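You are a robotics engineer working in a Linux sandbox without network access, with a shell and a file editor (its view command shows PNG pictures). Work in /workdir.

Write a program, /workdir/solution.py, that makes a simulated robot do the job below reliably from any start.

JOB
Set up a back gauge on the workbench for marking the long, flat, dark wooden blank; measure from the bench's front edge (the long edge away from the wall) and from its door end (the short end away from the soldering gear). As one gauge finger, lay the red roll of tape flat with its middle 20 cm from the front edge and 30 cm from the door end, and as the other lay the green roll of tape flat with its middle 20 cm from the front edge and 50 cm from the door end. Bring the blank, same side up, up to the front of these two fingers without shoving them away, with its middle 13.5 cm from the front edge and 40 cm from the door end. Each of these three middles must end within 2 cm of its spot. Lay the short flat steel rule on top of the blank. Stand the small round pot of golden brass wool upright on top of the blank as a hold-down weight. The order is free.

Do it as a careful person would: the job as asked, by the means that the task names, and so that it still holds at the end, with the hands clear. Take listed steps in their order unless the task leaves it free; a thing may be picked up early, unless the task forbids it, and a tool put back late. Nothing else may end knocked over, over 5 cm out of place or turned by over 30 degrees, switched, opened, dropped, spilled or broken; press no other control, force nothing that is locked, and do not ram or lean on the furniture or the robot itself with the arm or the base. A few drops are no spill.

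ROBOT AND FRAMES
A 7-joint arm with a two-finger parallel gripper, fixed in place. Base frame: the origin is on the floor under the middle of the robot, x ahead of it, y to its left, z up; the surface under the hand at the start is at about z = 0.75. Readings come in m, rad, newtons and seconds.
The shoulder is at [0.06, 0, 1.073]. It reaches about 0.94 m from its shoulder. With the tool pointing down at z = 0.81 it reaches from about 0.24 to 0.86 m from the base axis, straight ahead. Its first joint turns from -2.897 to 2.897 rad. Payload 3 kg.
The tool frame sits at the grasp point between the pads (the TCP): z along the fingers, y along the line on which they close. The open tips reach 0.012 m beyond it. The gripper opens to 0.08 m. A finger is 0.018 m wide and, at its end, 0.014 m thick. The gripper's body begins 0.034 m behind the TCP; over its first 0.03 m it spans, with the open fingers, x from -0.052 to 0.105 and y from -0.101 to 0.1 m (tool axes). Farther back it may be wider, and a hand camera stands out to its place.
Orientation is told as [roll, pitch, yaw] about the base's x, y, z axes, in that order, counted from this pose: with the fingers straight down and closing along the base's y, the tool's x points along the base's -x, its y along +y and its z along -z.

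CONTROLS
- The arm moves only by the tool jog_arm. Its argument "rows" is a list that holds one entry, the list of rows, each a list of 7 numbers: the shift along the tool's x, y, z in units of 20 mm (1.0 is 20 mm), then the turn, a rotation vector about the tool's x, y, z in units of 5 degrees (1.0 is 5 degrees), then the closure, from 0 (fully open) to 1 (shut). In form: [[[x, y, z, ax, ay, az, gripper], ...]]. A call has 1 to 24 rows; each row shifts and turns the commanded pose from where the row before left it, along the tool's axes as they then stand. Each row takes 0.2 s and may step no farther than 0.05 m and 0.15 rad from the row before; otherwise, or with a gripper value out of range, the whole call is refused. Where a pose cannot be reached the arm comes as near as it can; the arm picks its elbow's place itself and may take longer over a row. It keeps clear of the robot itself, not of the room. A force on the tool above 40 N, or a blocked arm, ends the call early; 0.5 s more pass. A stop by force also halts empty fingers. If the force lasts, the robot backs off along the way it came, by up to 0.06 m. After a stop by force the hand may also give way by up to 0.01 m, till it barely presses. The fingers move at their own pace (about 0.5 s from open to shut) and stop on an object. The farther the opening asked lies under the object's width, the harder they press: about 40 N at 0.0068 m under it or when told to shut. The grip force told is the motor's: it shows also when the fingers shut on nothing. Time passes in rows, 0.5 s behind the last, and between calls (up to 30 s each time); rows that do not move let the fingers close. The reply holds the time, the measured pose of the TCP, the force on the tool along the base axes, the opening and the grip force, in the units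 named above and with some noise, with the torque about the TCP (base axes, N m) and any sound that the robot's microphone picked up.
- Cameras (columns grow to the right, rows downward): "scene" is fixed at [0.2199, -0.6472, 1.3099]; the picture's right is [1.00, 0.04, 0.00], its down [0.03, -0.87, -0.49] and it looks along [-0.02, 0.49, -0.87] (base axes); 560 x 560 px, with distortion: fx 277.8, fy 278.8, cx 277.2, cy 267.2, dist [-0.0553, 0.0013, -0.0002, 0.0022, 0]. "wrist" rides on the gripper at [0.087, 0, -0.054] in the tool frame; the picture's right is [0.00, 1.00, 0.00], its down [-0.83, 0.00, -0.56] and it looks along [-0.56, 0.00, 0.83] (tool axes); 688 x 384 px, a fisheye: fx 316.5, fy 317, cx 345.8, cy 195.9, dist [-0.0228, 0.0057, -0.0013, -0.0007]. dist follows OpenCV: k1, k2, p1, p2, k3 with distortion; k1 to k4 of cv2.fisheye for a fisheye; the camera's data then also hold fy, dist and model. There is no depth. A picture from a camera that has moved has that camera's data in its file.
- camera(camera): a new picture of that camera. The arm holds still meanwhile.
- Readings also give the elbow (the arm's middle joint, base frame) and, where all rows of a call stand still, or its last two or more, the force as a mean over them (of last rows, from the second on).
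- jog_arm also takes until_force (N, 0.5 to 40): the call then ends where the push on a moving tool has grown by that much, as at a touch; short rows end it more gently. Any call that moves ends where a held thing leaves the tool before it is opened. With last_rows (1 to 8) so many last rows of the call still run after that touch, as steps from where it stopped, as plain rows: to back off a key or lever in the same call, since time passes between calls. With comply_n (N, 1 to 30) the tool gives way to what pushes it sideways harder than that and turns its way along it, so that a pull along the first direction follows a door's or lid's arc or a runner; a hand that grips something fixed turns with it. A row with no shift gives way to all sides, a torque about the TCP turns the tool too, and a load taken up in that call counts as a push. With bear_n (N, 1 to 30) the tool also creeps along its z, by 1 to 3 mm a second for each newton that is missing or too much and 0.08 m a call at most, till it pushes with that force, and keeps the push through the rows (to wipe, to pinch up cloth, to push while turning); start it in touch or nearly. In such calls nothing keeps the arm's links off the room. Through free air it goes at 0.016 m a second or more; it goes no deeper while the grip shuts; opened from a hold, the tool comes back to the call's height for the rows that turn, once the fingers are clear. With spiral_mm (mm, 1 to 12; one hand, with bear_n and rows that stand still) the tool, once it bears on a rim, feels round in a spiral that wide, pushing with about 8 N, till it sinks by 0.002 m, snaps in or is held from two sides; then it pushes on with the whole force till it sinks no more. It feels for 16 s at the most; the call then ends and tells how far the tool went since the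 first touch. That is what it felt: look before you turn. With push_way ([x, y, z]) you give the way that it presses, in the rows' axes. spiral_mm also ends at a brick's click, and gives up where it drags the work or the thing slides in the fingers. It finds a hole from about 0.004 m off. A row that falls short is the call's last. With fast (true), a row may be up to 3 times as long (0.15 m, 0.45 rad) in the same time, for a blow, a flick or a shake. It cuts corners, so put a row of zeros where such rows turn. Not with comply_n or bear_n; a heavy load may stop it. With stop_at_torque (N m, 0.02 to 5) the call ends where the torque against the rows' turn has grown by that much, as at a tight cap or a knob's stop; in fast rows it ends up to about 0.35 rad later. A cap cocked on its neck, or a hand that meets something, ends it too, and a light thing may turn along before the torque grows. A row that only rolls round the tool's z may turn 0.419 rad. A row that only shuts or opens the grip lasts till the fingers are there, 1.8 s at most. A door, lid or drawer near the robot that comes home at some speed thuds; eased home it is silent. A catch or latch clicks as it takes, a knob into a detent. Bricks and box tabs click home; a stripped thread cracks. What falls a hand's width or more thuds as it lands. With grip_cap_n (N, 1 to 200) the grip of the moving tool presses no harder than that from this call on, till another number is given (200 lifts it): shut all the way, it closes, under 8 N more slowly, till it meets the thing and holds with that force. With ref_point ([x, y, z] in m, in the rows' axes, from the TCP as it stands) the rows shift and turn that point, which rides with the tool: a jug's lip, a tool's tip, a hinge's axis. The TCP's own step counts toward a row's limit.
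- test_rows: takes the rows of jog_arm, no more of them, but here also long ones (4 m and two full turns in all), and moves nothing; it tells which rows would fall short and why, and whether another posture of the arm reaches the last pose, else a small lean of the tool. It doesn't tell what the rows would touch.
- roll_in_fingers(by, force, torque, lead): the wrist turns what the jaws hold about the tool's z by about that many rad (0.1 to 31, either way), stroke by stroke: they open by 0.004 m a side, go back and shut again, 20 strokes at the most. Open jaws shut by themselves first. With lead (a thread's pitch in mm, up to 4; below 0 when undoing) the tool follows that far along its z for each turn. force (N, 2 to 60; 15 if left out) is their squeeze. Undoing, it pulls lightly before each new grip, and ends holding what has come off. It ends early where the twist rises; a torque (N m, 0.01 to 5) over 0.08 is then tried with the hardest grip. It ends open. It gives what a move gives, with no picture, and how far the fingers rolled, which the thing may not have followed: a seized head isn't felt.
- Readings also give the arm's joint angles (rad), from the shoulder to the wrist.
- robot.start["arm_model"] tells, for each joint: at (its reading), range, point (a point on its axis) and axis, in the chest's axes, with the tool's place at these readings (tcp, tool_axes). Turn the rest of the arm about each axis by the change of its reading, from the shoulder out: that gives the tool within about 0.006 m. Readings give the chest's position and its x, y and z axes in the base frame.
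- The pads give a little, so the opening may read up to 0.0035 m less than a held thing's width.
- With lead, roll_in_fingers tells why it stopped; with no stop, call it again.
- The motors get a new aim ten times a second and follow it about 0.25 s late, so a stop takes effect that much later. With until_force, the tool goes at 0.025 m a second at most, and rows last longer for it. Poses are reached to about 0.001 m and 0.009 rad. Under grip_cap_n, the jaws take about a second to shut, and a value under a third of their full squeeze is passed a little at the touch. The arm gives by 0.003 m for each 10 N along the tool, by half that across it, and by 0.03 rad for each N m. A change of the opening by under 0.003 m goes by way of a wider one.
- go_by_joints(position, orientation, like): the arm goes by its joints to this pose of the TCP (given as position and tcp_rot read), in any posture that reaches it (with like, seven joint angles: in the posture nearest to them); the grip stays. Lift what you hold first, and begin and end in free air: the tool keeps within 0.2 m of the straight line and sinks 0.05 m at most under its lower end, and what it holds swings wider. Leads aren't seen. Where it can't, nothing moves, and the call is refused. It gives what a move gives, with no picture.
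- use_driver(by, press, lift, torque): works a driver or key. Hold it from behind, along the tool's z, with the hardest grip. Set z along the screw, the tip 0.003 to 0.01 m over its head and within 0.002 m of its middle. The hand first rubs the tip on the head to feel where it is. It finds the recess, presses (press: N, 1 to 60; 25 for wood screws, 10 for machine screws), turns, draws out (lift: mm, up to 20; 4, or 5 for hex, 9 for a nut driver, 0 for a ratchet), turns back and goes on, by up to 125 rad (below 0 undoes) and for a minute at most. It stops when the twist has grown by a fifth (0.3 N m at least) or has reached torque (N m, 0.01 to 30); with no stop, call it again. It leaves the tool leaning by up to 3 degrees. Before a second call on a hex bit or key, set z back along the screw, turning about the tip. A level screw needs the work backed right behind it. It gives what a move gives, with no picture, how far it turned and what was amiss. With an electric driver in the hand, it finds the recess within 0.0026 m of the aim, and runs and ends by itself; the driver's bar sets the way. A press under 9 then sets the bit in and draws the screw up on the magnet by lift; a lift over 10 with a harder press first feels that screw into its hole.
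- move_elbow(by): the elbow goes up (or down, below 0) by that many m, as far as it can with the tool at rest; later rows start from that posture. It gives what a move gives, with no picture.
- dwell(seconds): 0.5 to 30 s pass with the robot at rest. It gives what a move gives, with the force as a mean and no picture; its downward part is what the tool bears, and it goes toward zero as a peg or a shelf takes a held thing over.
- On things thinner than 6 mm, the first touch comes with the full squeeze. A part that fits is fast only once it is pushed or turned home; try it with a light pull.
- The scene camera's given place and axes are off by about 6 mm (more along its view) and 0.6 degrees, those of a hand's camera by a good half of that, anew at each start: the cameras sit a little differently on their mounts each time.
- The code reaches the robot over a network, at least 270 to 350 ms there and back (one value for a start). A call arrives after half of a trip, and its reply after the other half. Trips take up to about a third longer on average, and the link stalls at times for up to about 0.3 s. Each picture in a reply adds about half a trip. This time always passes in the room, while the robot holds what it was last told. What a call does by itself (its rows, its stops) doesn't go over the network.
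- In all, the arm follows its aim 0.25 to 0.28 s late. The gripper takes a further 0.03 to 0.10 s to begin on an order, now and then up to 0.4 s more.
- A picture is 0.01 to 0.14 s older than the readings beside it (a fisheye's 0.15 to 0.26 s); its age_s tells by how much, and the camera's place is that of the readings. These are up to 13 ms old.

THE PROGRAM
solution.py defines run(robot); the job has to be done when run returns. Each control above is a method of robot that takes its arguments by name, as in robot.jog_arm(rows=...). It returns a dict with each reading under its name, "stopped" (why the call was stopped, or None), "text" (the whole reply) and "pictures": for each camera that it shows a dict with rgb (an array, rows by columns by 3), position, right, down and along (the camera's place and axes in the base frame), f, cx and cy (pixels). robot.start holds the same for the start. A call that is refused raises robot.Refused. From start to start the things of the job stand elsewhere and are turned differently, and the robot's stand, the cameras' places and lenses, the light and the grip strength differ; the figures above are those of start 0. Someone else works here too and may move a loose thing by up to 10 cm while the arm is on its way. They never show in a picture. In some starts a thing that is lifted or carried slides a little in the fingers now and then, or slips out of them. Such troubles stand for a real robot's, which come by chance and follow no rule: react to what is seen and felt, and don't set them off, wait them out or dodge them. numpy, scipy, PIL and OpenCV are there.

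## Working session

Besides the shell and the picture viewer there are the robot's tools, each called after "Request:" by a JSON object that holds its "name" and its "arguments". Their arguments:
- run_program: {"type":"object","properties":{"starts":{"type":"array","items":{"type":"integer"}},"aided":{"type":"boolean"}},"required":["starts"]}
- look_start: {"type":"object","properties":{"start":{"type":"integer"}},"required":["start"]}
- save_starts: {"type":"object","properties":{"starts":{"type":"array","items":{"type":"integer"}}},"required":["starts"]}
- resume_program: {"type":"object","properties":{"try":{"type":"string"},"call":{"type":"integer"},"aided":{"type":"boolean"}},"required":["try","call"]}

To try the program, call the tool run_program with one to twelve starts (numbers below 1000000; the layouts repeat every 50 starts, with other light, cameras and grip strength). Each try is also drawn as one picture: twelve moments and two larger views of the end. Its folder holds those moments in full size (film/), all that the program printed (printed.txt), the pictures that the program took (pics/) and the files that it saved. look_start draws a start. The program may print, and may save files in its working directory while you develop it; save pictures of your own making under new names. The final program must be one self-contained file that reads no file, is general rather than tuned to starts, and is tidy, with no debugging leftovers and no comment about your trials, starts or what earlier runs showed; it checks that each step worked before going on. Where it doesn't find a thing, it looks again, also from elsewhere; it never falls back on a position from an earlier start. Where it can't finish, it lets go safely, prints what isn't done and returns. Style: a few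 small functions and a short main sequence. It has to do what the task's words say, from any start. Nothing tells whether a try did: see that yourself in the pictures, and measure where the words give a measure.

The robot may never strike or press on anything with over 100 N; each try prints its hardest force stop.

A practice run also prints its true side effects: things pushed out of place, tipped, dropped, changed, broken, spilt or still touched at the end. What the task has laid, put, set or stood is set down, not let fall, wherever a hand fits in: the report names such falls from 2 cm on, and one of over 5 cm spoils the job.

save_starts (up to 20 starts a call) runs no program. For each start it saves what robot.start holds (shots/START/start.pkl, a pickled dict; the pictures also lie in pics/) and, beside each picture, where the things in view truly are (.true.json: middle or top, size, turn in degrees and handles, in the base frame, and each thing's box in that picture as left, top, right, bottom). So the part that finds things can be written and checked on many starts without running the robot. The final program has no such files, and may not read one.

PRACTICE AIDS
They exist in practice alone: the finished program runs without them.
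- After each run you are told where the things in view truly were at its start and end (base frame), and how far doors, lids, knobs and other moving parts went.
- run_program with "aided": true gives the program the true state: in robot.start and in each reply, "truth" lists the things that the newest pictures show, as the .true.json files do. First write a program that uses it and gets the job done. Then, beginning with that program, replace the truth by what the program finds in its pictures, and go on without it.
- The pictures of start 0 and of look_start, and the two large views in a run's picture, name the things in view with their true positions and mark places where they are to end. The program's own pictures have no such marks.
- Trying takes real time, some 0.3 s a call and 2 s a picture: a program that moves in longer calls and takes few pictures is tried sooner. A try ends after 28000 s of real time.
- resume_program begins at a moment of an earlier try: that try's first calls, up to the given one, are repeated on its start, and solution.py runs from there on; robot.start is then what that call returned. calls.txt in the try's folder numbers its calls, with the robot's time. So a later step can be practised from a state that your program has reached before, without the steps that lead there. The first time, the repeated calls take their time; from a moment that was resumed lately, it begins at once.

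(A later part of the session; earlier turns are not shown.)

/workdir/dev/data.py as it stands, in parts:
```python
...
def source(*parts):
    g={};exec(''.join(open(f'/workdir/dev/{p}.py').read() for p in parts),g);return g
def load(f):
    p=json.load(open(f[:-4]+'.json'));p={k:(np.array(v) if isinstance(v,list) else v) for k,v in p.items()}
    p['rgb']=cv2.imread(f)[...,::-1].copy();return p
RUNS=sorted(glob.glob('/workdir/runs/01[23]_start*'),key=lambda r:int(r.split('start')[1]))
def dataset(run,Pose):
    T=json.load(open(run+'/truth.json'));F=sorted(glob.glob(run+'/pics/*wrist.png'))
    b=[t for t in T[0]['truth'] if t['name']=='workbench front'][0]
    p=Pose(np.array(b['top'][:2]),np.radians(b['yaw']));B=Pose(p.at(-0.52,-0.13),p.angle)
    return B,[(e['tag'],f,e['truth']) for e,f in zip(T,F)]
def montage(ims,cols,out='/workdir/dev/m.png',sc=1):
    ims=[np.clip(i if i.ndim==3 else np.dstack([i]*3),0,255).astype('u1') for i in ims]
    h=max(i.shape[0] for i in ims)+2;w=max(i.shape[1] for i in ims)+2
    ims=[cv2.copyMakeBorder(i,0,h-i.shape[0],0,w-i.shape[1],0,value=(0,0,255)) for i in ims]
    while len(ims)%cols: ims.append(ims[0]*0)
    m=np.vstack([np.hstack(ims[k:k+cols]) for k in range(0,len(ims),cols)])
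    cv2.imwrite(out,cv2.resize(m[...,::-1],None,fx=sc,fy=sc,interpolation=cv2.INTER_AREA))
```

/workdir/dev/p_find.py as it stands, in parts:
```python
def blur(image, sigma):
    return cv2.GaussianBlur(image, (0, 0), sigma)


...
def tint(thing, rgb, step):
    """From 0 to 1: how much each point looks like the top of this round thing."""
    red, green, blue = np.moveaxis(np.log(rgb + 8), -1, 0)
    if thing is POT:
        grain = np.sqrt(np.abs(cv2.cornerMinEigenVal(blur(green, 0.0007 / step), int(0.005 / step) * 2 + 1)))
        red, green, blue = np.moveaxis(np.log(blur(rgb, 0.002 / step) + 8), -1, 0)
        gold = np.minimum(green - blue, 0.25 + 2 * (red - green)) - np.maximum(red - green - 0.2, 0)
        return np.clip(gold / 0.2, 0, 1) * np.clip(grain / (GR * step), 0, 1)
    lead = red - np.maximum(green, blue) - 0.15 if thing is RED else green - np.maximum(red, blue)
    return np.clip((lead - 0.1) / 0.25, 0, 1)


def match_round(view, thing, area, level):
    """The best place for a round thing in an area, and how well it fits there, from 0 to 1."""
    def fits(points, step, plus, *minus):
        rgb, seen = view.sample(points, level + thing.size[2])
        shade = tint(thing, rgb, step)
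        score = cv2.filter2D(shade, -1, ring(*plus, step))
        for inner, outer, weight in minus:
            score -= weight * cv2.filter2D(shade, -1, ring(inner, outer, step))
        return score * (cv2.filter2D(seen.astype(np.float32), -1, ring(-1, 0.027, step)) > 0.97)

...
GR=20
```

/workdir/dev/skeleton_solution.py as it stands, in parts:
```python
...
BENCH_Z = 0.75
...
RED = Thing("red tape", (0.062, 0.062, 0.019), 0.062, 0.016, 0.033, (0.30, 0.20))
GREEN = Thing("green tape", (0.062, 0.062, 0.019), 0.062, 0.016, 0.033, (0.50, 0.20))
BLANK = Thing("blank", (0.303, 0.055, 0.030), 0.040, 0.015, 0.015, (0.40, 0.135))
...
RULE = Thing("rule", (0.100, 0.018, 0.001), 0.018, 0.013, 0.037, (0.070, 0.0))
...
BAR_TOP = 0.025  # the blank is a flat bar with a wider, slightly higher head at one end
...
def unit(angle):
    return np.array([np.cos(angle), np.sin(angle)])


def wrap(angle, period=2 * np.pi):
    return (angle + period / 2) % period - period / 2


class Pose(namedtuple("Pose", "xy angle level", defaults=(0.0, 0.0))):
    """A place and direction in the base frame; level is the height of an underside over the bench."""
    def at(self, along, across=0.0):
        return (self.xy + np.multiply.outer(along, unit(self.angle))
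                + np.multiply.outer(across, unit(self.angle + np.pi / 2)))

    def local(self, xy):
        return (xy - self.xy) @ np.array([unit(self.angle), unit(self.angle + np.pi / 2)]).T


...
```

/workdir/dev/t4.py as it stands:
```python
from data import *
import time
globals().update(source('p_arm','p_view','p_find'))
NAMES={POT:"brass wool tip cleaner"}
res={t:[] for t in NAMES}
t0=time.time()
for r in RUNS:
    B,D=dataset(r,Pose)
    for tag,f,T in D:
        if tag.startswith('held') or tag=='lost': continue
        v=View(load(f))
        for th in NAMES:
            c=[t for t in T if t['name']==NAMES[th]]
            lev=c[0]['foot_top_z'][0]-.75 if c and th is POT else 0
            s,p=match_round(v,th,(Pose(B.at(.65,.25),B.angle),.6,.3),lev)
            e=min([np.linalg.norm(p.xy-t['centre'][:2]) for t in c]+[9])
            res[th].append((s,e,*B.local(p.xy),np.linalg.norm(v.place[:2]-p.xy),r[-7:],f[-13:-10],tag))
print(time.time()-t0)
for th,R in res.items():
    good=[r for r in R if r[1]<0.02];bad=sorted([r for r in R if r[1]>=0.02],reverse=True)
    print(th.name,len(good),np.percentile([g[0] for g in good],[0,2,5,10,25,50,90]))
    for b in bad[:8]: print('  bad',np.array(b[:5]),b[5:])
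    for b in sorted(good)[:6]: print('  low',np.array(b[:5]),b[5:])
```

```bash
cd /workdir/dev && cat > p_view.py <<'EOF'


# ---------------------------------------------------------------- pictures

class View:
    """A picture of the wrist camera. The mount corrects the camera's stated place and axes."""

    def __init__(self, picture, mount):
        self.picture, self.mount = picture, mount
        rgb = np.asarray(picture["rgb"], np.float32)
        middle = rgb[:260:4, 100:-100:4].reshape(-1, 3) + 1
        self.rgb = rgb * np.median(middle[:, 1:2] / middle, axis=0)  # the bench is grey
        self.xy = np.array(picture["position"][:2])

    def pixels(self, xy, height):
        """Where points at this height over the bench show, and whether they are in sight."""
        lens = self.picture
        axes = np.array([lens["right"], lens["down"], lens["along"]], float)
        place = lens["position"] + self.mount[:3] @ axes
        axes = Rotation.from_rotvec(self.mount[3:]).as_matrix() @ axes
        x, y, z = np.moveaxis((xy - place[:2]) @ axes[:, :2].T
                              + np.multiply.outer(BENCH_Z + height - place[2], axes[:, 2]), -1, 0)
        radius = np.hypot(x, y) + 1e-9
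        slant = np.arctan2(radius, z)
        scale = slant * np.polyval([*lens["dist"][3::-1], 1], slant ** 2) / radius
        across, row = lens["f"] * x * scale, lens["cy"] + lens["fy"] * y * scale
        free = (row < 260) | ((np.abs(across) < 80) & (row < 345))  # the open fingers hide the rest
        return lens["cx"] + across, row, free & (row > 1) & (slant < 1.03)

    def sample(self, xy, height):
        """The colours at a grid of points, and which of them are in sight."""
        column, row, seen = self.pixels(xy, height)
        colours = cv2.remap(self.rgb, column.astype(np.float32), row.astype(np.float32),
                            cv2.INTER_LINEAR, borderMode=cv2.BORDER_REPLICATE)
        return colours, seen


def grid(pose, along, across, step):
    """Points in rows and columns round a pose, as far as along and across to each side."""
    columns, rows = (step * np.arange(-round(half / step), round(half / step) + 1) for half in (along, across))
    return pose.at(*np.meshgrid(columns, rows))


def fit_mount(sightings):
    """The camera mount with which each (view, tape, pose) shows its tape at one and the same place."""
    tapes = list({tape for _, tape, _ in sightings})
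    shown = [np.array(view.pixels(pose.xy, tape.size[2])[:2]) for view, tape, pose in sightings]

    def misfit(unknown):
        errors = [unknown[:6] / np.repeat([0.004, 0.008], 3) * 0.3]
        for (view, tape, _), pixel in zip(sightings, shown):
            view.mount, place = unknown[:6], unknown[6:].reshape(-1, 2)[tapes.index(tape)]
            errors.append(view.pixels(place, tape.size[2])[:2] - pixel)
        return np.concatenate(errors)

    places = [np.median([pose.xy for _, seen, pose in sightings if seen is tape], axis=0) for tape in tapes]
    rough = least_squares(misfit, np.concatenate([np.zeros(6), *places]), loss="soft_l1", x_scale=0.001)
    fit = least_squares(misfit, rough.x, loss="cauchy", x_scale=0.001)
    return fit.x[:6], np.percentile(np.abs(fit.fun[6:]), 80)
EOF
python3 - <<'EOF'
s=open('p_find.py').read()
s=s.replace("return np.clip(gold / 0.2, 0, 1) * np.clip(grain / (GR * step), 0, 1)","speckled = np.clip(gold / 0.2, 0, 1) * np.clip(grain / (20 * step), 0, 1)\n        return speckled - tint(RED, rgb, step) - tint(GREEN, rgb, step)").replace('GR=20\n','').replace("weight * cv2.filter2D(shade,","weight * cv2.filter2D(np.abs(shade),")
open('p_find.py','w').write(s)
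EOF
sed -i 's/View(load(f))/View(load(f),np.zeros(6))/' t4.py; python3 t4.py
cat > t5.py <<'EOF'
from data import *
globals().update(source('p_arm','p_view','p_find'))
M={}
for r in RUNS:
    B,D=dataset(r,Pose);S=[];area=(Pose(B.at(.45,.3),B.angle),.3,.2)
    for tag,f,T in D:
        if tag=='cal':
            v=View(load(f),np.zeros(6))
            for th in(RED,GREEN):
                s,p=match_round(v,th,area,0)
                if s>0.6: S.append((v,th,p))
    m,e=fit_mount(S);E={0:[],1:[]};M[r]=m
    for tag,f,T in D:
        if tag.startswith(('hover','check','final')):
            for k in(0,1):
                v=View(load(f),m*k)
                for th in(RED,GREEN):
                    s,p=match_round(v,th,area,0)
                    if s>0.6: E[k].append(min(np.linalg.norm(p.xy-t['centre'][:2]) for t in T if t['name']=='insulating tape'))
    print(r[-7:],len(S),m*1000,round(e,2),1000*np.percentile(E[0],[50,90]),1000*np.percentile(E[1],[50,90]))
pickle.dump(M,open('mounts.pkl','wb'))
EOF
python3 t5.py
```

```text
_start0 5 [ 0.628  0.733 -1.812  8.225 -1.6   -1.027] 0.08 [4.913 6.231] [1.996 2.784]
_start1 5 [-0.845  1.354  0.614  0.366  2.296  2.829] 0.11 [2.559 3.323] [1.068 2.125]
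_start2 5 [ 2.449  2.147  4.906 -7.941  2.459  5.929] 0.16 [2.697 3.546] [3.144 7.331]
_start3 5 [-0.467  0.45  -1.476  1.215  2.594  1.28 ] 0.06 [3.16  4.848] [1.707 3.836]
_start6 5 [ 1.559 -1.432 -2.112  7.333 -3.952 -2.885] 0.09 [2.116 3.981] [0.516 1.354]
_start8 5 [-2.036 -0.82   1.746 -0.085  0.894  2.24 ] 0.08 [2.188 3.618] [1.9   2.999]
start20 5 [-0.294  0.988 -3.256  1.222  0.121 -1.314] 0.15 [ 5.021 10.705] [2.917 6.551]
start21 5 [ 4.099 -1.492 -0.63   6.384 -6.842 -2.702] 0.05 [4.693 7.111] [1.599 1.946]
start22 5 [0.995 2.623 0.826 5.478 0.231 1.123] 0.08 [5.041 9.235] [1.027 2.939]
start23 5 [-2.242 -1.457  0.533  1.389 -5.95  -2.658] 0.19 [1.724 3.53 ] [0.686 2.574]
start24 5 [-0.048  0.205  2.398 -3.355  1.35   4.163] 0.15 [0.688 1.508] [1.274 2.461]
start25 5 [ 1.382  1.4   -0.127  2.84  -3.17  -1.336] 0.1 [2.349 3.92 ] [0.969 1.959]Traceback (most recent call last):
  File "/workdir/dev/t4.py", line 17, in <module>
    res[th].append((s,e,*B.local(p.xy),np.linalg.norm(v.place[:2]-p.xy),r[-7:],f[-13:-10],tag))
                                                      ^^^^^^^
AttributeError: 'View' object has no attribute 'place'
```

```bash
cd /workdir/dev && sed -i 's/v.place\[:2\]/v.xy/' t4.py && python3 t4.py; cat > t5.py <<'EOF'
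from data import *
globals().update(source('p_arm','p_view','p_find'))
M={}
for r in RUNS:
    B,D=dataset(r,Pose);S=[];area=(Pose(B.at(.45,.3),B.angle),.3,.2);A=[]
    for i,(tag,f,T) in enumerate(D):
        if tag.startswith(('held','lost')): continue
        v=View(load(f),np.zeros(6))
        for th in(RED,GREEN):
            s,p=match_round(v,th,area,0)
            c=[np.array(t['centre'][:2]) for t in T if t['name']=='insulating tape']
            if s>0.6 and c:
                c=min(c,key=lambda c:np.linalg.norm(c-p.xy));A.append((v,np.array(v.pixels(p.xy,.019)[:2]),c))
                if i<13: S.append((v,th,p))
    def res(m):
        o=[]
        for v,px,c in A: v.mount=m;o.append(v.pixels(c,.019)[:2]-px)
        return np.concatenate(o)
    ft=least_squares(res,np.zeros(6),loss='soft_l1',x_scale=.001);M[r]=ft.x
    m,e=fit_mount(S)
    print(r[-7:],len(A),ft.x*1000,np.percentile(abs(ft.fun),80).round(2),'|',len(S),(m-ft.x)*1000,round(e,2))
pickle.dump(M,open('mounts.pkl','wb'))
EOF
python3 t5.py
```

```text
23.030139446258545
pot 153 [0.398 0.629 0.694 0.761 0.832 0.875 0.952]
  bad [0.836 0.027 0.595 0.312 0.424] ('start21', '068', 'hover blank')
  bad [0.601 0.481 1.054 0.547 0.484] ('start23', '007', 'first')
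  bad [0.571 0.021 0.617 0.303 0.472] ('start20', '002', 'first')
  bad [0.526 0.023 0.595 0.338 0.202] ('start22', '018', 'cal')
  bad [0.526 0.295 0.37  0.46  0.337] ('_start6', '000', 'start')
  bad [0.525 0.033 0.606 0.35  0.346] ('_start0', '104', 'hover blank')
  bad [0.5   0.306 0.409 0.415 0.295] ('start20', '236', 'final')
  bad [0.49  0.214 0.406 0.474 0.116] ('start22', '083', 'hover green tape')
  low [0.398 0.004 0.629 0.316 0.323] ('start20', '008', 'end')
  low [0.423 0.02  0.557 0.341 0.16 ] ('_start3', '048', 'hover green tape')
  low [0.623 0.01  0.623 0.312 0.322] ('start23', '027', 'wide')
  low [0.628 0.007 0.585 0.342 0.139] ('_start8', '016', 'cal')
  low [0.655 0.01  0.631 0.31  0.317] ('start20', '026', 'wide')
  low [0.662 0.006 0.627 0.314 0.187] ('start23', '019', 'cal')
_start0 36 [-1.47   2.419 -4.104  5.277 -8.606 -0.09 ] 0.5 | 16 [ -1.881   2.581  -4.658   5.179 -10.12    1.468] 0.27
_start1 27 [ 0.085  0.593 -0.14   4.363  6.015 -1.185] 1.07 | 11 [-0.587  1.489  0.36   0.349  2.031  6.028] 0.23
_start2 34 [ 1.394  2.379 -0.421 -1.317  0.283  1.917] 0.91 | 16 [ 0.225  2.223  0.541 -1.232 -2.758  1.693] 0.57
_start3 31 [-1.186  0.511 -4.141  4.602  2.109 -6.043] 0.97 | 15 [-1.237  0.412 -3.534  3.86   2.474 -5.155] 0.23
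_start6 30 [ 1.438 -0.583 -2.131  3.887 -2.922 -3.773] 0.59 | 16 [ 1.793  0.284 -1.493  1.184 -2.911 -2.164] 0.47
_start8 32 [-3.502  0.792  0.265 -2.645 -5.045  2.926] 1.0 | 11 [-3.765 -0.073  0.213 -0.469 -5.421  4.667] 0.44
start20 37 [-2.168  2.794 -7.26   0.382 -8.622  1.292] 0.68 | 13 [-2.927  2.781 -7.669  0.739 -8.727 -0.525] 0.31
start21 37 [ 3.358 -2.538 -2.901 11.93  -6.267 -8.329] 0.67 | 17 [ 3.383 -1.163 -2.597  7.665 -9.441 -2.675] 0.27
start22 33 [ 0.438  2.701 -1.029  7.549 -2.3    3.369] 0.87 | 15 [ 0.72   2.728 -1.175  7.43  -2.298  4.114] 0.24
start23 24 [-2.669 -0.899 -0.079 -0.221 -5.822 -3.613] 1.16 | 11 [-2.794 -0.436  0.425 -1.858 -7.492 -0.138] 0.63
start24 25 [ 0.182  0.257 -0.077 -0.916  1.625  3.764] 0.88 | 16 [-0.858  0.349  0.455 -0.783 -0.597  3.67 ] 0.46
start25 27 [ 0.545  1.13  -0.168  3.354 -4.824 -5.744] 0.74 | 13 [-0.746  0.825  0.217  4.646 -7.375 -7.505] 0.47
```

```bash
cd /workdir/dev && cat > p_edge.py <<'EOF'


def match_edge(views, line, turns, along, across, step):
    """The bench edge near a line that has the bench on its left, and its contrast from 0 to 1."""
    best = (-1.0, line)
    for turn in turns:
        trial = Pose(line.xy, line.angle + turn)
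        points, votes, count = grid(trial, along, across, step), 0.0, 0.0
        for view in views:
            rgb, seen = view.sample(points, 0.0)
            _, green, blue = np.moveaxis(np.log(cv2.GaussianBlur(rgb, (0, 0), 2, sigmaY=0.7) + 4), -1, 0)
            floor = green - blue + LUMA * green  # the floor is lighter and more olive than the bench
            votes += (np.tanh((floor[:-2] - floor[2:]) / SAT) * seen[1:-1]).sum(axis=1)
            count += seen[1:-1].sum(axis=1)
        contrast = votes / np.maximum(count, len(views) * along / step)
        if contrast.max() > best[0]:
            weight = np.maximum(contrast - 0.8 * contrast.max(), 0) * (
                np.abs(np.arange(len(contrast)) - contrast.argmax()) < 4) + 1e-9
            best = (contrast.max(), Pose(weight @ points[1:-1].mean(axis=1) / weight.sum(), trial.angle))
    return best
LUMA=0.15;SAT=0.1
EOF
cat > t6.py <<'EOF'
from data import *
import time
G=source('p_arm','p_view','p_find','p_edge');globals().update(G)
M=pickle.load(open('mounts.pkl','rb'))
for r in RUNS:
    B,D=dataset(r,Pose);V=[View(load(f),np.zeros(6)) for tag,f,T in D[:8]];t0=time.time()
    c=sorted([match_edge(V[:3],Pose(0.35*unit(a),a-np.pi/2),[0],0.5,0.25,0.008) for a in np.radians(np.arange(0,360,2))],key=lambda x:-x[0])
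    s,l=c[0];s2=[x[0] for x in c if abs(wrap(x[1].angle-l.angle))>0.2][0]
    out=f'{r[-7:]} coarse {s:.2f} ({s2:.2f}) {np.degrees(wrap(l.angle-B.angle)):.1f} {B.local(l.xy)[1]*1000:.0f} {time.time()-t0:.1f}s'
    s,l=match_edge(V[:3],l,np.radians(np.arange(-2,2.1,.25)),0.5,0.02,0.002);out+=f' | {s:.2f} {np.degrees(wrap(l.angle-B.angle)):.2f} {B.local(l.xy)[1]*1000:.1f} |'
    W=[v for v,d in zip(V,D) if d[0] in('end','corner')]
    for v in W:
        u=B.local(v.xy)[0]
        s,e=match_edge([v],Pose(B.at(u-0.25,0.09),B.angle-np.pi/2),[0],0.08,0.2,0.002);out+=f' cam {u:.2f}: {s:.2f} {B.local(e.xy)[0]*1000:.0f};'
    for v in V: v.mount=M[r]
    s,l=match_edge(W[-2:],Pose(B.at(.35),l.angle),np.radians(np.arange(-1,1.01,.1)),0.35,0.015,0.001);out+=f' | fine {s:.2f} {np.degrees(wrap(l.angle-B.angle)):.2f} {B.local(l.xy)[1]*1000:.1f}'
    s,e=match_edge(W[-1:],Pose(B.at(0,0.09),B.angle-np.pi/2),[0],0.08,0.02,0.001);out+=f' end {s:.2f} {B.local(e.xy)[0]*1000:.1f}'
    print(out)
EOF
python3 t6.py
```

```text
_start0 coarse 0.36 (0.22) 0.0 6 0.2s | 0.33 -1.25 -2.1 | cam 0.93: 0.15 827; cam 0.64: 0.13 565; cam 0.29: 0.70 5; | fine 0.54 -0.25 1.6 end 0.44 -3.3
_start1 coarse 0.50 (0.21) 0.0 -3 0.2s | 0.45 0.00 -2.7 | cam 0.89: 0.14 636; cam 0.59: 0.08 464; cam 0.29: 0.64 -1; | fine 0.47 -0.20 0.3 end 0.43 -4.7
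_start2 coarse 0.63 (0.21) 0.0 -0 0.2s | 0.48 -0.25 -1.5 | cam 0.83: 0.18 744; cam 0.54: 0.11 409; cam 0.29: 0.65 -1; | fine 0.52 -0.05 1.2 end 0.43 -3.9
_start3 coarse 0.67 (0.25) 1.0 5 0.2s | 0.57 0.50 4.6 | cam 0.89: 0.19 717; cam 0.59: 0.14 455; cam 0.29: 0.70 1; | fine 0.52 0.00 1.1 end 0.46 -3.7
_start6 coarse 0.41 (0.24) 4.0 -27 0.2s | 0.23 3.00 -23.2 | cam 0.29: 0.73 -2; cam 0.29: 0.75 -1; | fine 0.26 2.00 -11.7 end 0.54 -3.2
_start8 coarse 0.44 (0.24) 1.0 -2 0.2s | 0.42 0.50 -0.3 | cam 0.89: 0.16 745; cam 0.59: 0.14 485; cam 0.29: 0.68 -4; | fine 0.54 0.00 0.7 end 0.46 -3.3
start20 coarse 0.57 (0.35) -1.0 -4 0.2s | 0.53 0.00 0.4 | cam 0.89: 0.10 711; cam 0.59: 0.10 465; cam 0.29: 0.70 5; | fine 0.49 -0.10 1.9 end 0.45 -2.3
start21 coarse 0.57 (0.17) -1.0 1 0.2s | 0.36 -1.25 1.0 | cam 0.89: 0.09 707; cam 0.59: 0.08 447; cam 0.29: 0.63 1; | fine 0.52 -0.25 1.0 end 0.43 -3.7
start22 coarse 0.60 (0.19) -1.0 -6 0.2s | 0.48 -0.25 -3.5 | cam 0.89: 0.19 727; cam 0.59: 0.17 465; cam 0.29: 0.68 6; | fine 0.45 -0.45 0.3 end 0.45 -2.1
start23 coarse 0.52 (0.25) 1.0 1 0.2s | 0.44 0.00 -0.2 | cam 0.94: 0.12 706; cam 0.64: 0.08 479; cam 0.29: 0.66 -4; | fine 0.48 -0.10 0.4 end 0.44 -2.4
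start24 coarse 0.73 (0.21) 1.0 2 0.2s | 0.63 0.00 1.2 | cam 0.94: 0.08 751; cam 0.63: 0.11 479; cam 0.29: 0.62 -3; | fine 0.45 0.00 1.9 end 0.41 -2.9
start25 coarse 0.49 (0.25) 2.0 4 0.2s | 0.37 0.50 -0.4 | cam 0.89: 0.18 708; cam 0.59: 0.19 449; cam 0.29: 0.70 1; | fine 0.56 -0.10 1.3 end 0.47 -2.8
```

```bash
cd /workdir/dev && cat > t3.py <<'EOF'
from data import *
globals().update(source('p_arm','p_view','p_find'))
M=pickle.load(open('mounts.pkl','rb'));ims=[]
for r in [RUNS[i] for i in(0,4,7,8)]:
    B,D=dataset(r,Pose)
    for tag,f,T in D[:7]:
        if tag in('corner',) or (tag=='end' and f==[d[1] for d in D if d[0]=='end'][-1]):
            v=View(load(f),M[r]);im,ok=v.sample(grid(Pose(B.at(.3,0.04),B.angle),0.38,0.11,0.001),0)
            im=255*(im/150)**.7*(0.3+0.7*ok[...,None]);im[70,::10]=(255,0,0);im[::10,80]=(255,0,0);ims.append(im)
montage(ims,2)
EOF
python3 t3.py
```

```text
(no output)
```

View /workdir/dev/m.png

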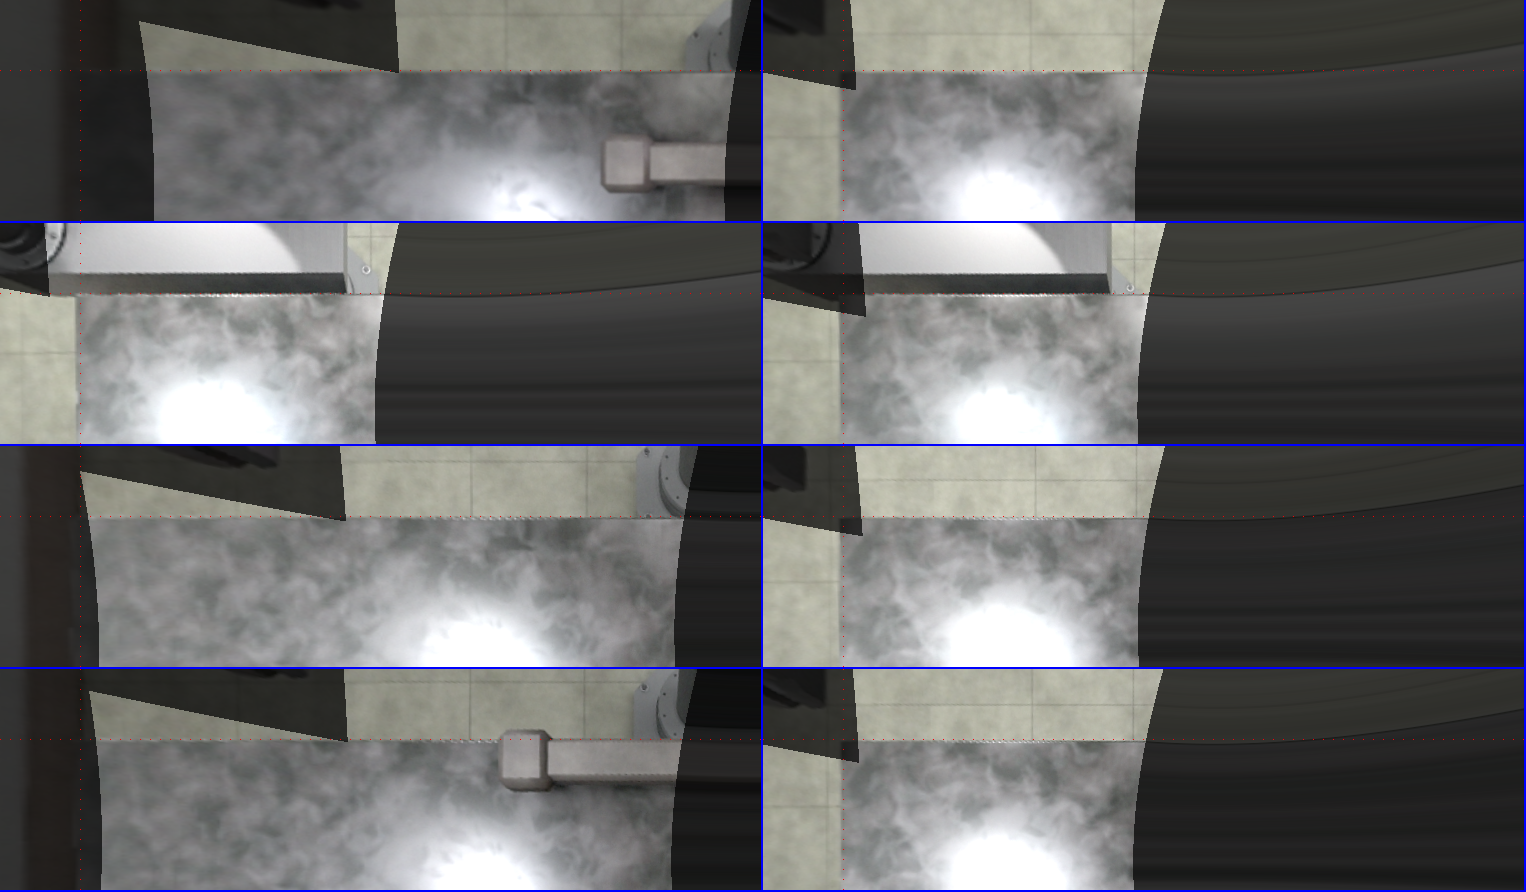

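```bash
cd /workdir/dev && cat > p_long.py <<'EOF'


# The sides of a long thing: middle along, middle across, length, and whether it runs lengthwise.
OUTLINE = {
    BLANK: [(0.028, 0.018, 0.23, True), (0.028, -0.018, 0.23, True), (0.150, 0, 0.028, False),
            (-0.126, 0.025, 0.04, True), (-0.126, -0.025, 0.04, True), (-0.150, 0, 0.042, False)],
    RULE: [(0, 0.009, 0.09, True), (0, -0.009, 0.09, True), (0.05, 0, 0.012, False), (-0.05, 0, 0.012, False)]}
# Weights of red, green and blue: both are lighter than what they lie on, the blank browner, the rule bluer.
SHEEN = {BLANK: (1.5, 0.0, -1.0), RULE: (-0.5, 0.0, 1.5)}
SL={BLANK:20,RULE:25};MINW=0.4


def match_long(view, thing, near, reach, level, turns, step, allowed=lambda xy: True):
    best = (-1.0, near)
    for turn in turns:
        points = grid(Pose(near.xy, near.angle + turn), reach + thing.size[0] / 2, reach + thing.size[1] / 2, step)
        rgb, seen = view.sample(points, level + (BAR_TOP if thing is BLANK else 0.001))
        sheen = blur(np.log(rgb + 4) @ np.float32(SHEEN[thing]), max(0.8, 0.001 / step))
        slopes = np.tanh(np.array(np.gradient(sheen, step), np.float32) / SL[thing]) * seen
        for way in (1, -1) if thing is BLANK and len(turns) > 30 else (1,):
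            sides = []
            for along, across, length, lengthwise in OUTLINE[thing]:
                count = int(length / step / 2) * 2 + 1
                mean = cv2.blur(slopes[0], (count, 1)) if lengthwise else cv2.blur(slopes[1], (1, count))
                inward = -np.sign(across if lengthwise else way * along)
                sides.append(inward * np.roll(mean, (-round(across / step), -round(way * along / step)), (0, 1)))
            score = ((1 - MINW) * np.mean(sides, axis=0) + MINW * np.min(sides, axis=0))
            score *= (np.linalg.norm(points - near.xy, axis=2) < reach) & allowed(points)
            if score.max() > best[0]:
                best = (score.max(), Pose(points[np.unravel_index(score.argmax(), score.shape)], near.angle + turn + (way < 0) * np.pi, level))
    return best
EOF
cat > t7.py <<'EOF'
from data import *
import time
from multiprocessing import Pool
cv2.setNumThreads(1)
G=source('p_arm','p_view','p_find','p_long');globals().update(G)
M=pickle.load(open('mounts.pkl','rb'))
th,name=(BLANK,'dark timber offcut') if sys.argv[1]=='b' else (RULE,'steel rule')
def one(r):
    B,D=dataset(r,Pose);R=[]
    def allowed(xy):
        u,v=np.moveaxis(B.local(xy),-1,0);return (u>0)&(v>0)&(v<0.48)&(u<1.2)
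    for tag,f,T in D:
        if tag.startswith(('held','lost','start')) or 'tape' in tag: continue
        if th is RULE and 'rule' not in tag and tag not in('final','cal','check pot'): continue
        v=View(load(f),M[r]);c=[t for t in T if t['name']==name]
        lev=c[0]['foot_top_z'][0]-.75 if c else 0
        a=v.picture['along'];mid=Pose(v.xy+a[:2]/-a[2]*(v.picture['position'][2]-.75))
        s,p=match_long(v,th,mid,0.35 if th is BLANK else 0.25,lev,np.radians(np.arange(0,180,3 if th is BLANK else 5)),0.003 if th is BLANK else 0.002,allowed)
        s2,p2=match_long(v,th,p,0.008,lev,np.radians(np.arange(-3,3.1,.5)),0.001)
        e=np.array([9,9,9]);vis=0
        if c:
            tp=Pose(np.array(c[0]['centre'][:2]),np.radians(c[0]['yaw']));e=np.array([*tp.local(p2.xy),wrap(p2.angle-tp.angle,2*np.pi if th is BLANK else np.pi)])
            vis=v.pixels(tp.at(np.linspace(-.5,.5,10)*th.size[0]),lev+.02*(th is BLANK))[2].mean()
        R.append((s2,s,vis,*e[:2]*1000,np.degrees(e[2]),*B.local(p.xy),r[-7:],f[-13:-10],tag))
    return R
t0=time.time()
with Pool(2) as P: R=sum(P.map(one,RUNS),[])
print(time.time()-t0,len(R));pickle.dump(R,open('R.pkl','wb'))
ok=lambda r:np.hypot(r[3],r[4])<12 and abs(r[5])<6
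good=[r for r in R if ok(r)];bad=sorted([r for r in R if not ok(r)],reverse=True)
print(len(good),np.percentile([g[0] for g in good],[0,2,5,10,25,50,90]),'err',np.percentile(np.abs([g[3:6] for g in good]),[50,90,100],axis=0).T.tolist())
np.set_printoptions(precision=2)
for b in bad[:10]: print('  bad',np.array(b[:8]),b[8:])
for b in [b for b in bad if b[2]==1][:10]: print('  miss',np.array(b[:8]),b[8:])
for b in sorted([g for g in good if g[2]==1])[:8]: print('  low',np.array(b[:8]),b[8:])
EOF
python3 t7.py b; python3 t7.py r
```

```text
172.2237241268158 341
53 [0.307 0.32  0.374 0.386 0.416 0.585 0.907] err [[1.723025414297044, 3.112999567777168, 5.561944237531313], [1.8116620571915287, 3.0989653533863595, 4.180606674883945], [0.4999999999999689, 0.9999999999999378, 1.5000000000000084]]
  bad [   0.65    0.73    1.     -1.18   -0.18 -179.      0.97    0.22] ('start21', '068', 'hover blank')
  bad [  0.63   0.68   1.    -3.02  -0.93 179.5    0.4    0.13] ('_start1', '090', 'check blank')
  bad [   0.59    0.6     0.5  -196.34  346.95   81.5     0.41    0.45] ('_start8', '011', 'end')
  bad [   0.58    0.74    1.     -1.53   -2.37 -179.5     0.4     0.13] ('_start6', '087', 'check blank')
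  bad [  0.58   0.53   0.9  -57.05 347.32  87.5    0.71   0.44] ('_start1', '008', 'end')
  bad [  0.58   0.56   0.8   34.66 454.55  75.     0.62   0.48] ('start22', '023', 'cal')
  bad [   0.57    0.67    1.     -2.3    -0.32 -179.5     0.4     0.13] ('_start8', '115', 'check blank')
  bad [  0.57   0.59   0.7   12.44 363.91  77.     0.62   0.47] ('_start8', '023', 'cal')
  bad [   0.54    0.53    0.8  -141.82  384.31   90.      0.7     0.43] ('start23', '009', 'end')
  bad [   0.54    0.58    0.   -433.33  378.6    82.      0.41    0.43] ('start23', '012', 'end')
  miss [   0.65    0.73    1.     -1.18   -0.18 -179.      0.97    0.22] ('start21', '068', 'hover blank')
  miss [  0.63   0.68   1.    -3.02  -0.93 179.5    0.4    0.13] ('_start1', '090', 'check blank')
  miss [   0.58    0.74    1.     -1.53   -2.37 -179.5     0.4     0.13] ('_start6', '087', 'check blank')
  miss [   0.57    0.67    1.     -2.3    -0.32 -179.5     0.4     0.13] ('_start8', '115', 'check blank')
  miss [  0.51   0.53   1.   -71.94 225.76   0.5    0.53   0.32] ('_start2', '026', 'wide')
  miss [   0.5     0.49    1.      2.42   -1.99 -178.      0.4     0.14] ('_start2', '211', 'final')
  miss [   0.49    0.52    1.   -327.38  260.36    5.5     0.52    0.31] ('start23', '027', 'wide')
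  miss [  0.49   0.62   1.     0.4    0.34 177.5    0.43   0.11] ('_start8', '093', 'hover blank')
  miss [ 0.49  0.44  1.   46.77 -2.04 -1.    0.63  0.02] ('start22', '100', 'hover blank')
  miss [ 0.48  0.44  1.   83.97 -3.12 -4.5   0.48  0.13] ('_start0', '175', 'final')
  low [ 0.42  0.57  1.   -2.71 -4.18 -0.5   0.43  0.11] ('start21', '091', 'hover blank')
  low [ 0.46  0.49  1.   -2.63 -1.22  0.    0.4   0.13] ('start25', '138', 'check rule')
  low [ 0.5   0.48  1.   -2.48 -2.01  0.    0.79  0.05] ('start24', '083', 'hover blank')
  low [ 0.55  0.46  1.   -1.72 -0.42 -0.5   0.57  0.06] ('_start3', '026', 'wide')
  low [ 0.56  0.62  1.   -2.53 -3.28 -0.5   0.4   0.14] ('_start0', '125', 'check blank')
  low [ 0.57  0.55  1.   -2.65 -2.61  0.    0.57  0.05] ('start25', '069', 'hover blank')
  low [ 0.58  0.53  1.   -2.86 -1.55  0.    0.4   0.13] ('start21', '158', 'check rule')
  low [ 0.58  0.61  1.   -2.13 -0.45  0.    0.4   0.13] ('_start0', '172', 'check rule')
22.364561557769775 128
56 [0.682 0.825 0.826 0.916 1.    1.    1.   ] err [[0.5923870812766823, 1.3183141886706427, 11.527284576906478], [0.44838730814776184, 1.1838637564839831, 1.9841140151265761], [0.4999999999999689, 1.5000000000000084, 3.4999999999999987]]
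  bad [  0.89   0.88   1.   112.69  16.05  85.5    0.68   0.37] ('start24', '021', 'cal')
  bad [  0.89   0.87   1.   142.03 -17.12  82.5    0.71   0.33] ('_start1', '151', 'hover rule')
  bad [  0.86   0.78   1.   -14.53  -1.4    5.     0.58   0.28] ('_start8', '021', 'cal')
  bad [  0.85   0.79   1.   159.85   4.65  85.     0.73   0.36] ('_start1', '155', 'hover rule')
  bad [  0.84   0.78   1.   -14.12  -0.96   3.     0.58   0.28] ('_start8', '023', 'cal')
  bad [  0.84   0.82   1.   135.74  63.6   84.5    0.71   0.41] ('start21', '023', 'cal')
  bad [ 0.83  0.71  0.9  16.24 -1.   -1.5   0.45  0.14] ('start23', '144', 'final')
  bad [   0.83    0.82    0.   -176.14 -172.57  -14.5     0.39    0.18] ('_start2', '124', 'check pot')
  bad [ 0.83  0.75  0.9  15.06 -0.99 -3.    0.45  0.14] ('start25', '142', 'final')
  bad [  0.82   0.87   1.   142.57 -18.17  83.5    0.71   0.33] ('_start1', '188', 'hover rule')
  miss [  0.89   0.88   1.   112.69  16.05  85.5    0.68   0.37] ('start24', '021', 'cal')
  miss [  0.89   0.87   1.   142.03 -17.12  82.5    0.71   0.33] ('_start1', '151', 'hover rule')
  miss [  0.86   0.78   1.   -14.53  -1.4    5.     0.58   0.28] ('_start8', '021', 'cal')
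  miss [  0.85   0.79   1.   159.85   4.65  85.     0.73   0.36] ('_start1', '155', 'hover rule')
  miss [  0.84   0.78   1.   -14.12  -0.96   3.     0.58   0.28] ('_start8', '023', 'cal')
  miss [  0.84   0.82   1.   135.74  63.6   84.5    0.71   0.41] ('start21', '023', 'cal')
  miss [  0.82   0.87   1.   142.57 -18.17  83.5    0.71   0.33] ('_start1', '188', 'hover rule')
  miss [  0.81   0.78   1.   249.28  30.67  84.5    0.82   0.38] ('_start1', '211', 'hover rule')
  miss [  0.81   0.78   1.   242.86  26.2  -80.5    0.81   0.38] ('_start1', '191', 'hover rule')
  miss [  0.8    0.85   1.   147.64 -17.14  85.5    0.72   0.34] ('_start1', '174', 'hover rule')
  low [  0.68   0.83   1.   -11.53  -0.43   3.5    0.58   0.28] ('_start8', '018', 'cal')
  low [ 0.83  0.67  1.   -0.11  0.27 -0.5   0.47  0.14] ('_start3', '141', 'final')
  low [ 0.83  0.74  1.   -0.21 -1.03  2.5   0.47  0.14] ('start23', '142', 'final')
  low [ 0.83  0.83  1.   -2.93 -0.54 -1.5   0.58  0.29] ('_start8', '016', 'cal')
  low [0.84 0.73 1.   0.89 0.35 0.   0.6  0.12] ('start20', '234', 'final')
  low [ 0.92  1.    1.   -0.92 -1.37 -1.5   0.57  0.35] ('_start2', '023', 'cal')
  low [ 0.95  0.89  1.   -5.77 -0.    3.    0.56  0.35] ('start23', '022', 'cal')
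  low [ 0.99  1.    1.    1.03 -0.74  0.5   0.57  0.35] ('start25', '024', 'cal')
```

```bash
cd /workdir/dev && cat > p_long.py <<'EOF'


# Seen from above, a long thing is made of bars: middle along, length, width.
BARS = {BLANK: [(0.0, 0.301, 0.036), (-0.125, 0.051, 0.051)], RULE: [(0.0, 0.100, 0.018)]}
import os
PAR=eval(os.environ.get('PAR','{}'))
P=lambda k,d:PAR.get(k,d)


def relief(image, thing, step):
    """The image less its surroundings, at the scale of the thing's width."""
    return blur(image, max(0.7, 0.001 / step)) - blur(image, P('hp',0.3) * thing.hold / step)


def match_long(view, thing, near, reach, level, turns, step, allowed=lambda xy: True):
    margin = P('mg',0.4) * thing.hold
    half = np.array(thing.size[:2]) / 2 + margin
    along, across = np.moveaxis(grid(Pose(np.zeros(2)), *half, step), -1, 0)
    shape = np.max([np.clip(np.minimum(length / 2 - abs(along - middle), width / 2 - abs(across)) / step + 0.5, 0, 1)
                    for middle, length, width in BARS[thing]], axis=0)
    shape = np.tanh(relief(shape.astype(np.float32), thing, step)/P('ts',0.3))
    rows, columns = np.array(shape.shape) // 2
    best = (-1.0, near)
    for turn in turns:
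        points = grid(Pose(near.xy, near.angle + turn), *(half + reach), step)
        rgb, seen = view.sample(points, level + (BAR_TOP if thing is BLANK else 0.001))
        red, green, blue = np.moveaxis(np.log(rgb + 4), -1, 0)
        if thing is BLANK:
            sheen = np.tanh(relief(green, thing, step) / P('l',0.1)) + P('cw',1)*np.tanh(relief(red - blue, thing, step) / P('c',0.03))
        else:
            sheen = np.tanh(relief(blue+P('cw',1)*(blue - red), thing, step) / P('l',0.15))
        points = points[rows:-rows, columns:-columns]
        free = (np.linalg.norm(points - near.xy, axis=2) < reach) & allowed(points)
        for way in (1, -1) if thing is BLANK and len(turns) > 30 else (1,):
            score = cv2.matchTemplate(sheen * seen, shape[:, ::way].copy(), cv2.TM_CCOEFF_NORMED) * free
            if score.max() > best[0]:
                best = (score.max(), Pose(points[np.unravel_index(score.argmax(), score.shape)], near.angle + turn + (way < 0) * np.pi, level))
    return best
EOF
sed -i "s/0.003 if th is BLANK/0.004 if th is BLANK/; s/if th is RULE and 'rule' not in tag.*/if th is RULE and 'rule' not in tag and tag not in('final','cal','check pot') or th is BLANK and tag in('first','corner','hover rule','hover pot'): continue/; s/bad\[:10\]/bad[:7]/; s/==1\]\[:10\]/==1][:6]/; s/\[:8\]: print/[:5]: print/; s/,axis=0).T.tolist()/,axis=0).T.round(1).tolist()/" t7.py
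python3 t7.py b; python3 t7.py r
```

```text
52.90588879585266 217
16 [0.405 0.443 0.502 0.539 0.635 0.658 0.787] err [[1.9, 4.2, 7.9], [1.1, 2.7, 2.8], [0.0, 0.5, 3.0]]
  bad [  0.53   0.56   0.5  -29.92   0.36 177.     0.74   0.09] ('_start1', '021', 'cal')
  bad [  0.52   0.54   0.6  -89.25   0.28   0.5    0.81   0.16] ('start20', '021', 'cal')
  bad [   0.48    0.47    0.   -843.94   40.11  -88.5     0.      0.16] ('_start6', '008', 'end')
  bad [  0.39   0.42   0.5    1.56   1.59 177.5    0.59   0.03] ('start22', '011', 'end')
  bad [   0.32    0.36    0.   -115.96  156.9   -54.      0.46    0.22] ('_start3', '021', 'cal')
  bad [   0.32    0.37    0.   -328.72  172.72  -54.      0.46    0.22] ('start24', '021', 'cal')
  bad [   0.06    1.      0.5  -152.    -79.91 -176.      0.3     0.03] ('start22', '166', 'hover blank')
  miss [  0.06   1.     1.   236.36 303.13  97.5    0.77   0.43] ('start20', '163', 'hover blank')
  miss [   0.02    0.83    1.   -270.65  265.02  179.      0.12    0.4 ] ('start25', '140', 'final')
  miss [   0.01    1.      1.   -410.88  295.21    4.      0.12    0.42] ('start20', '234', 'final')
  miss [   0.01    0.99    1.   -287.65  228.89  156.      0.11    0.37] ('_start3', '091', 'check blank')
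  miss [  0.01   1.     1.   250.1  301.55  90.     0.64   0.44] ('start21', '111', 'check blank')
  miss [  0.01   0.99   1.   486.16 329.7   -8.5    1.1    0.43] ('_start8', '026', 'wide')
  low [ 0.53  0.57  1.    0.98 -0.1   0.5   0.79  0.05] ('start24', '026', 'wide')
  low [ 0.63  0.65  1.   -0.74 -0.42  0.    0.58  0.07] ('_start3', '026', 'wide')
  low [ 0.64  0.67  1.   -2.2   0.24  0.    0.57  0.05] ('start25', '008', 'end')
  low [0.66 0.68 1.   1.22 1.05 0.5  0.79 0.05] ('start24', '008', 'end')
  low [ 0.66  0.62  1.   -2.58 -1.14  0.    0.68  0.09] ('_start0', '027', 'wide')
21.91765785217285 128
13 [0.724 0.74  0.763 0.789 0.825 0.888 0.948] err [[0.6, 1.3, 2.9], [0.5, 1.3, 1.7], [0.5, 0.9, 2.0]]
  bad [  0.59   0.57   1.   168.87  -2.28  87.     0.74   0.35] ('start22', '021', 'cal')
  bad [   0.56    0.54    0.9  -149.8  -339.6     1.      0.42    0.01] ('start21', '016', 'cal')
  bad [   0.12    1.      1.    229.54 -272.74   -7.      0.8     0.07] ('_start1', '023', 'cal')
  bad [  0.12   1.     1.   194.6  101.44   2.     0.76   0.46] ('start23', '116', 'hover rule')
  bad [   0.12    1.      0.9  -348.29  -20.95    2.      0.22    0.34] ('_start6', '013', 'cal')
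  bad [   0.11    1.      1.    109.39 -185.89    2.5     0.69    0.16] ('_start6', '115', 'hover rule')
  bad [  0.11   1.     1.   214.34 104.79   7.     0.78   0.46] ('_start1', '170', 'hover rule')
  miss [  0.59   0.57   1.   168.87  -2.28  87.     0.74   0.35] ('start22', '021', 'cal')
  miss [   0.12    1.      1.    229.54 -272.74   -7.      0.8     0.07] ('_start1', '023', 'cal')
  miss [  0.12   1.     1.   194.6  101.44   2.     0.76   0.46] ('start23', '116', 'hover rule')
  miss [   0.11    1.      1.    109.39 -185.89    2.5     0.69    0.16] ('_start6', '115', 'hover rule')
  miss [  0.11   1.     1.   214.34 104.79   7.     0.78   0.46] ('_start1', '170', 'hover rule')
  miss [   0.08    1.      1.   -169.86  309.55  -42.      0.27    0.12] ('_start8', '018', 'cal')
  low [ 0.79  0.76  1.   -2.93 -0.67  1.    0.57  0.35] ('start23', '022', 'cal')
  low [ 0.82  0.8   1.    0.15 -1.47 -0.5   0.57  0.35] ('_start0', '022', 'cal')
  low [ 0.86  0.83  1.    1.44  0.38 -0.5   0.57  0.35] ('_start2', '021', 'cal')
  low [ 0.87  0.87  1.   -0.42 -0.54  0.    0.57  0.35] ('start25', '021', 'cal')
  low [ 0.89  0.89  1.    0.95 -0.73  0.    0.57  0.35] ('_start6', '018', 'cal')
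```

```bash
cd /workdir/dev && python3 - <<'EOF'
s=open('p_long.py').read()
s=s.replace("    rows, columns = np.array(shape.shape) // 2\n","    shape = (shape - shape.mean()) / shape.std() / shape.size\n    rows, columns = np.array(shape.shape) // 2\n")
s=s.replace("        points = points[rows:-rows, columns:-columns]\n","        points = points[rows:-rows, columns:-columns]\n        spread = np.sqrt(cv2.blur(sheen ** 2 * seen, shape.shape[::-1])[rows:-rows, columns:-columns] + P('eps',0.05))\n")
s=s.replace("cv2.TM_CCOEFF_NORMED) * free","cv2.TM_CCORR) / spread * free")
open('p_long.py','w').write(s)
EOF
python3 t7.py b; python3 t7.py r
```

```text
48.6797194480896 217
107 [0.287 0.317 0.38  0.424 0.475 0.576 0.732] err [[1.7, 3.6, 6.9], [1.4, 3.0, 10.1], [0.5, 0.5, 3.0]]
  bad [   0.56    0.55    0.5    58.2    -0.38 -180.      0.9     0.12] ('_start6', '071', 'hover blank')
  bad [  0.56   0.56   0.5  -44.69   0.41   1.     0.49   0.12] ('start20', '138', 'hover blank')
  bad [  0.55   0.54   0.7  -71.58  -0.27   0.     0.83   0.16] ('start20', '118', 'hover blank')
  bad [   0.54    0.56    0.5  -306.57 -119.15   -0.5     0.54    0.  ] ('_start6', '021', 'cal')
  bad [   0.54    0.51    0.5    52.24   -1.65 -180.      0.59    0.12] ('start20', '168', 'hover blank')
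  bad [   0.53    0.46    0.8   -19.59 -137.4    -0.5     0.38    0.  ] ('_start0', '177', 'final')
  bad [  0.53   0.51   0.5  -73.02  -0.42   0.     0.5    0.07] ('_start3', '075', 'hover blank')
  miss [   0.51    0.51    1.     31.87 -135.45    0.      0.43    0.  ] ('_start0', '172', 'check rule')
  miss [   0.46    0.46    1.     23.37 -135.22    0.      0.42    0.  ] ('start25', '138', 'check rule')
  miss [   0.45    0.42    1.     24.28 -134.81    0.      0.42    0.  ] ('_start8', '174', 'check rule')
  miss [   0.42    0.42    1.     82.65 -126.92 -135.5     0.62    0.  ] ('start20', '231', 'check rule')
  miss [   0.41    0.38    1.     21.2  -135.78   -0.5     0.42    0.  ] ('start21', '158', 'check rule')
  miss [   0.38    0.39    1.    123.86 -135.64    2.      0.52    0.  ] ('start23', '140', 'check rule')
  low [ 0.44  0.47  1.   -1.51 -1.89  0.5   0.4   0.13] ('_start6', '136', 'check rule')
  low [ 0.44  0.41  1.   -2.09 -2.56  0.5   0.4   0.13] ('start23', '142', 'final')
  low [ 0.46  0.45  1.   -1.71 -3.38  0.5   0.4   0.13] ('start21', '161', 'final')
  low [ 0.46  0.47  1.   -1.87 -2.96  0.5   0.4   0.13] ('_start3', '141', 'final')
  low [ 0.46  0.48  1.   -2.36 -2.72  0.5   0.4   0.13] ('start25', '140', 'final')
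22.310195922851562 128
67 [0.564 0.568 0.592 0.667 0.782 0.857 0.905] err [[0.4, 1.1, 10.5], [0.6, 1.6, 11.6], [0.5, 1.4, 5.5]]
  bad [  0.75   0.76   1.   -12.84  -0.09   0.5    0.58   0.28] ('_start8', '018', 'cal')
  bad [  0.75   0.75   1.   -16.35  -1.07   0.5    0.58   0.28] ('_start8', '021', 'cal')
  bad [  0.71   0.71   1.   -14.8   -0.8    0.5    0.58   0.28] ('_start8', '023', 'cal')
  bad [   0.65    0.64    0.3    -8.55 -306.43   -4.      0.56    0.04] ('start24', '229', 'hover rule')
  bad [   0.65    0.63    0.3    -8.9  -307.23   -4.      0.56    0.04] ('start24', '231', 'hover rule')
  bad [   0.64    0.63    0.2    -8.73 -307.67   -4.      0.56    0.04] ('start24', '233', 'hover rule')
  bad [  0.64   0.62   1.   243.17   4.88 -88.     0.81   0.35] ('_start1', '191', 'hover rule')
  miss [  0.75   0.76   1.   -12.84  -0.09   0.5    0.58   0.28] ('_start8', '018', 'cal')
  miss [  0.75   0.75   1.   -16.35  -1.07   0.5    0.58   0.28] ('_start8', '021', 'cal')
  miss [  0.71   0.71   1.   -14.8   -0.8    0.5    0.58   0.28] ('_start8', '023', 'cal')
  miss [  0.64   0.62   1.   243.17   4.88 -88.     0.81   0.35] ('_start1', '191', 'hover rule')
  miss [   0.63    0.62    1.    -58.7  -198.94    1.      0.51    0.15] ('_start2', '211', 'final')
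  miss [  0.63   0.61   1.   238.74   3.67 -88.5    0.81   0.35] ('_start1', '174', 'hover rule')
  low [  0.57   0.54   1.    -0.1  -11.65   0.5    0.6    0.11] ('start20', '234', 'final')
  low [ 0.72  0.73  1.   -0.93 -0.56  0.5   0.58  0.29] ('_start8', '016', 'cal')
  low [ 0.75  0.75  1.    0.18  0.31 -0.5   0.6   0.12] ('start20', '231', 'check rule')
  low [ 0.76  0.72  1.   -2.93 -0.67  1.    0.57  0.35] ('start23', '022', 'cal')
  low [ 0.78  0.75  1.   -0.45 -0.8  -1.    0.57  0.35] ('_start0', '025', 'cal')
```

```bash
cd /workdir/dev && cat > t3.py <<'EOF'
from data import *
globals().update(source('p_arm','p_view','p_find'))
M=pickle.load(open('mounts.pkl','rb'));ims=[]
for r in [RUNS[i] for i in(0,1,4,6,7,9,11)]:
    B,D=dataset(r,Pose)
    for want in('wide','hover blank','check blank','final'):
        tag,f,T=[d for d in D if d[0]==want][0];t=[t for t in T if t['name']=='dark timber offcut']
        if not t: ims.append(np.zeros((10,10)));continue
        t=t[0];v=View(load(f),M[r]);im,ok=v.sample(grid(Pose(np.array(t['centre'][:2]),np.radians(t['yaw'])),0.25,0.08,0.002),0.025)
        R,G,Bl=np.moveaxis(np.log(blur(im,1)+4),-1,0)
        F=R-Bl+float(sys.argv[1])*G;F-=np.median(F)
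        ims.append((100+600*F)*ok)
montage(ims,4,sc=1.5)
EOF
python3 t3.py 0.2
```

```text
(no output)
```

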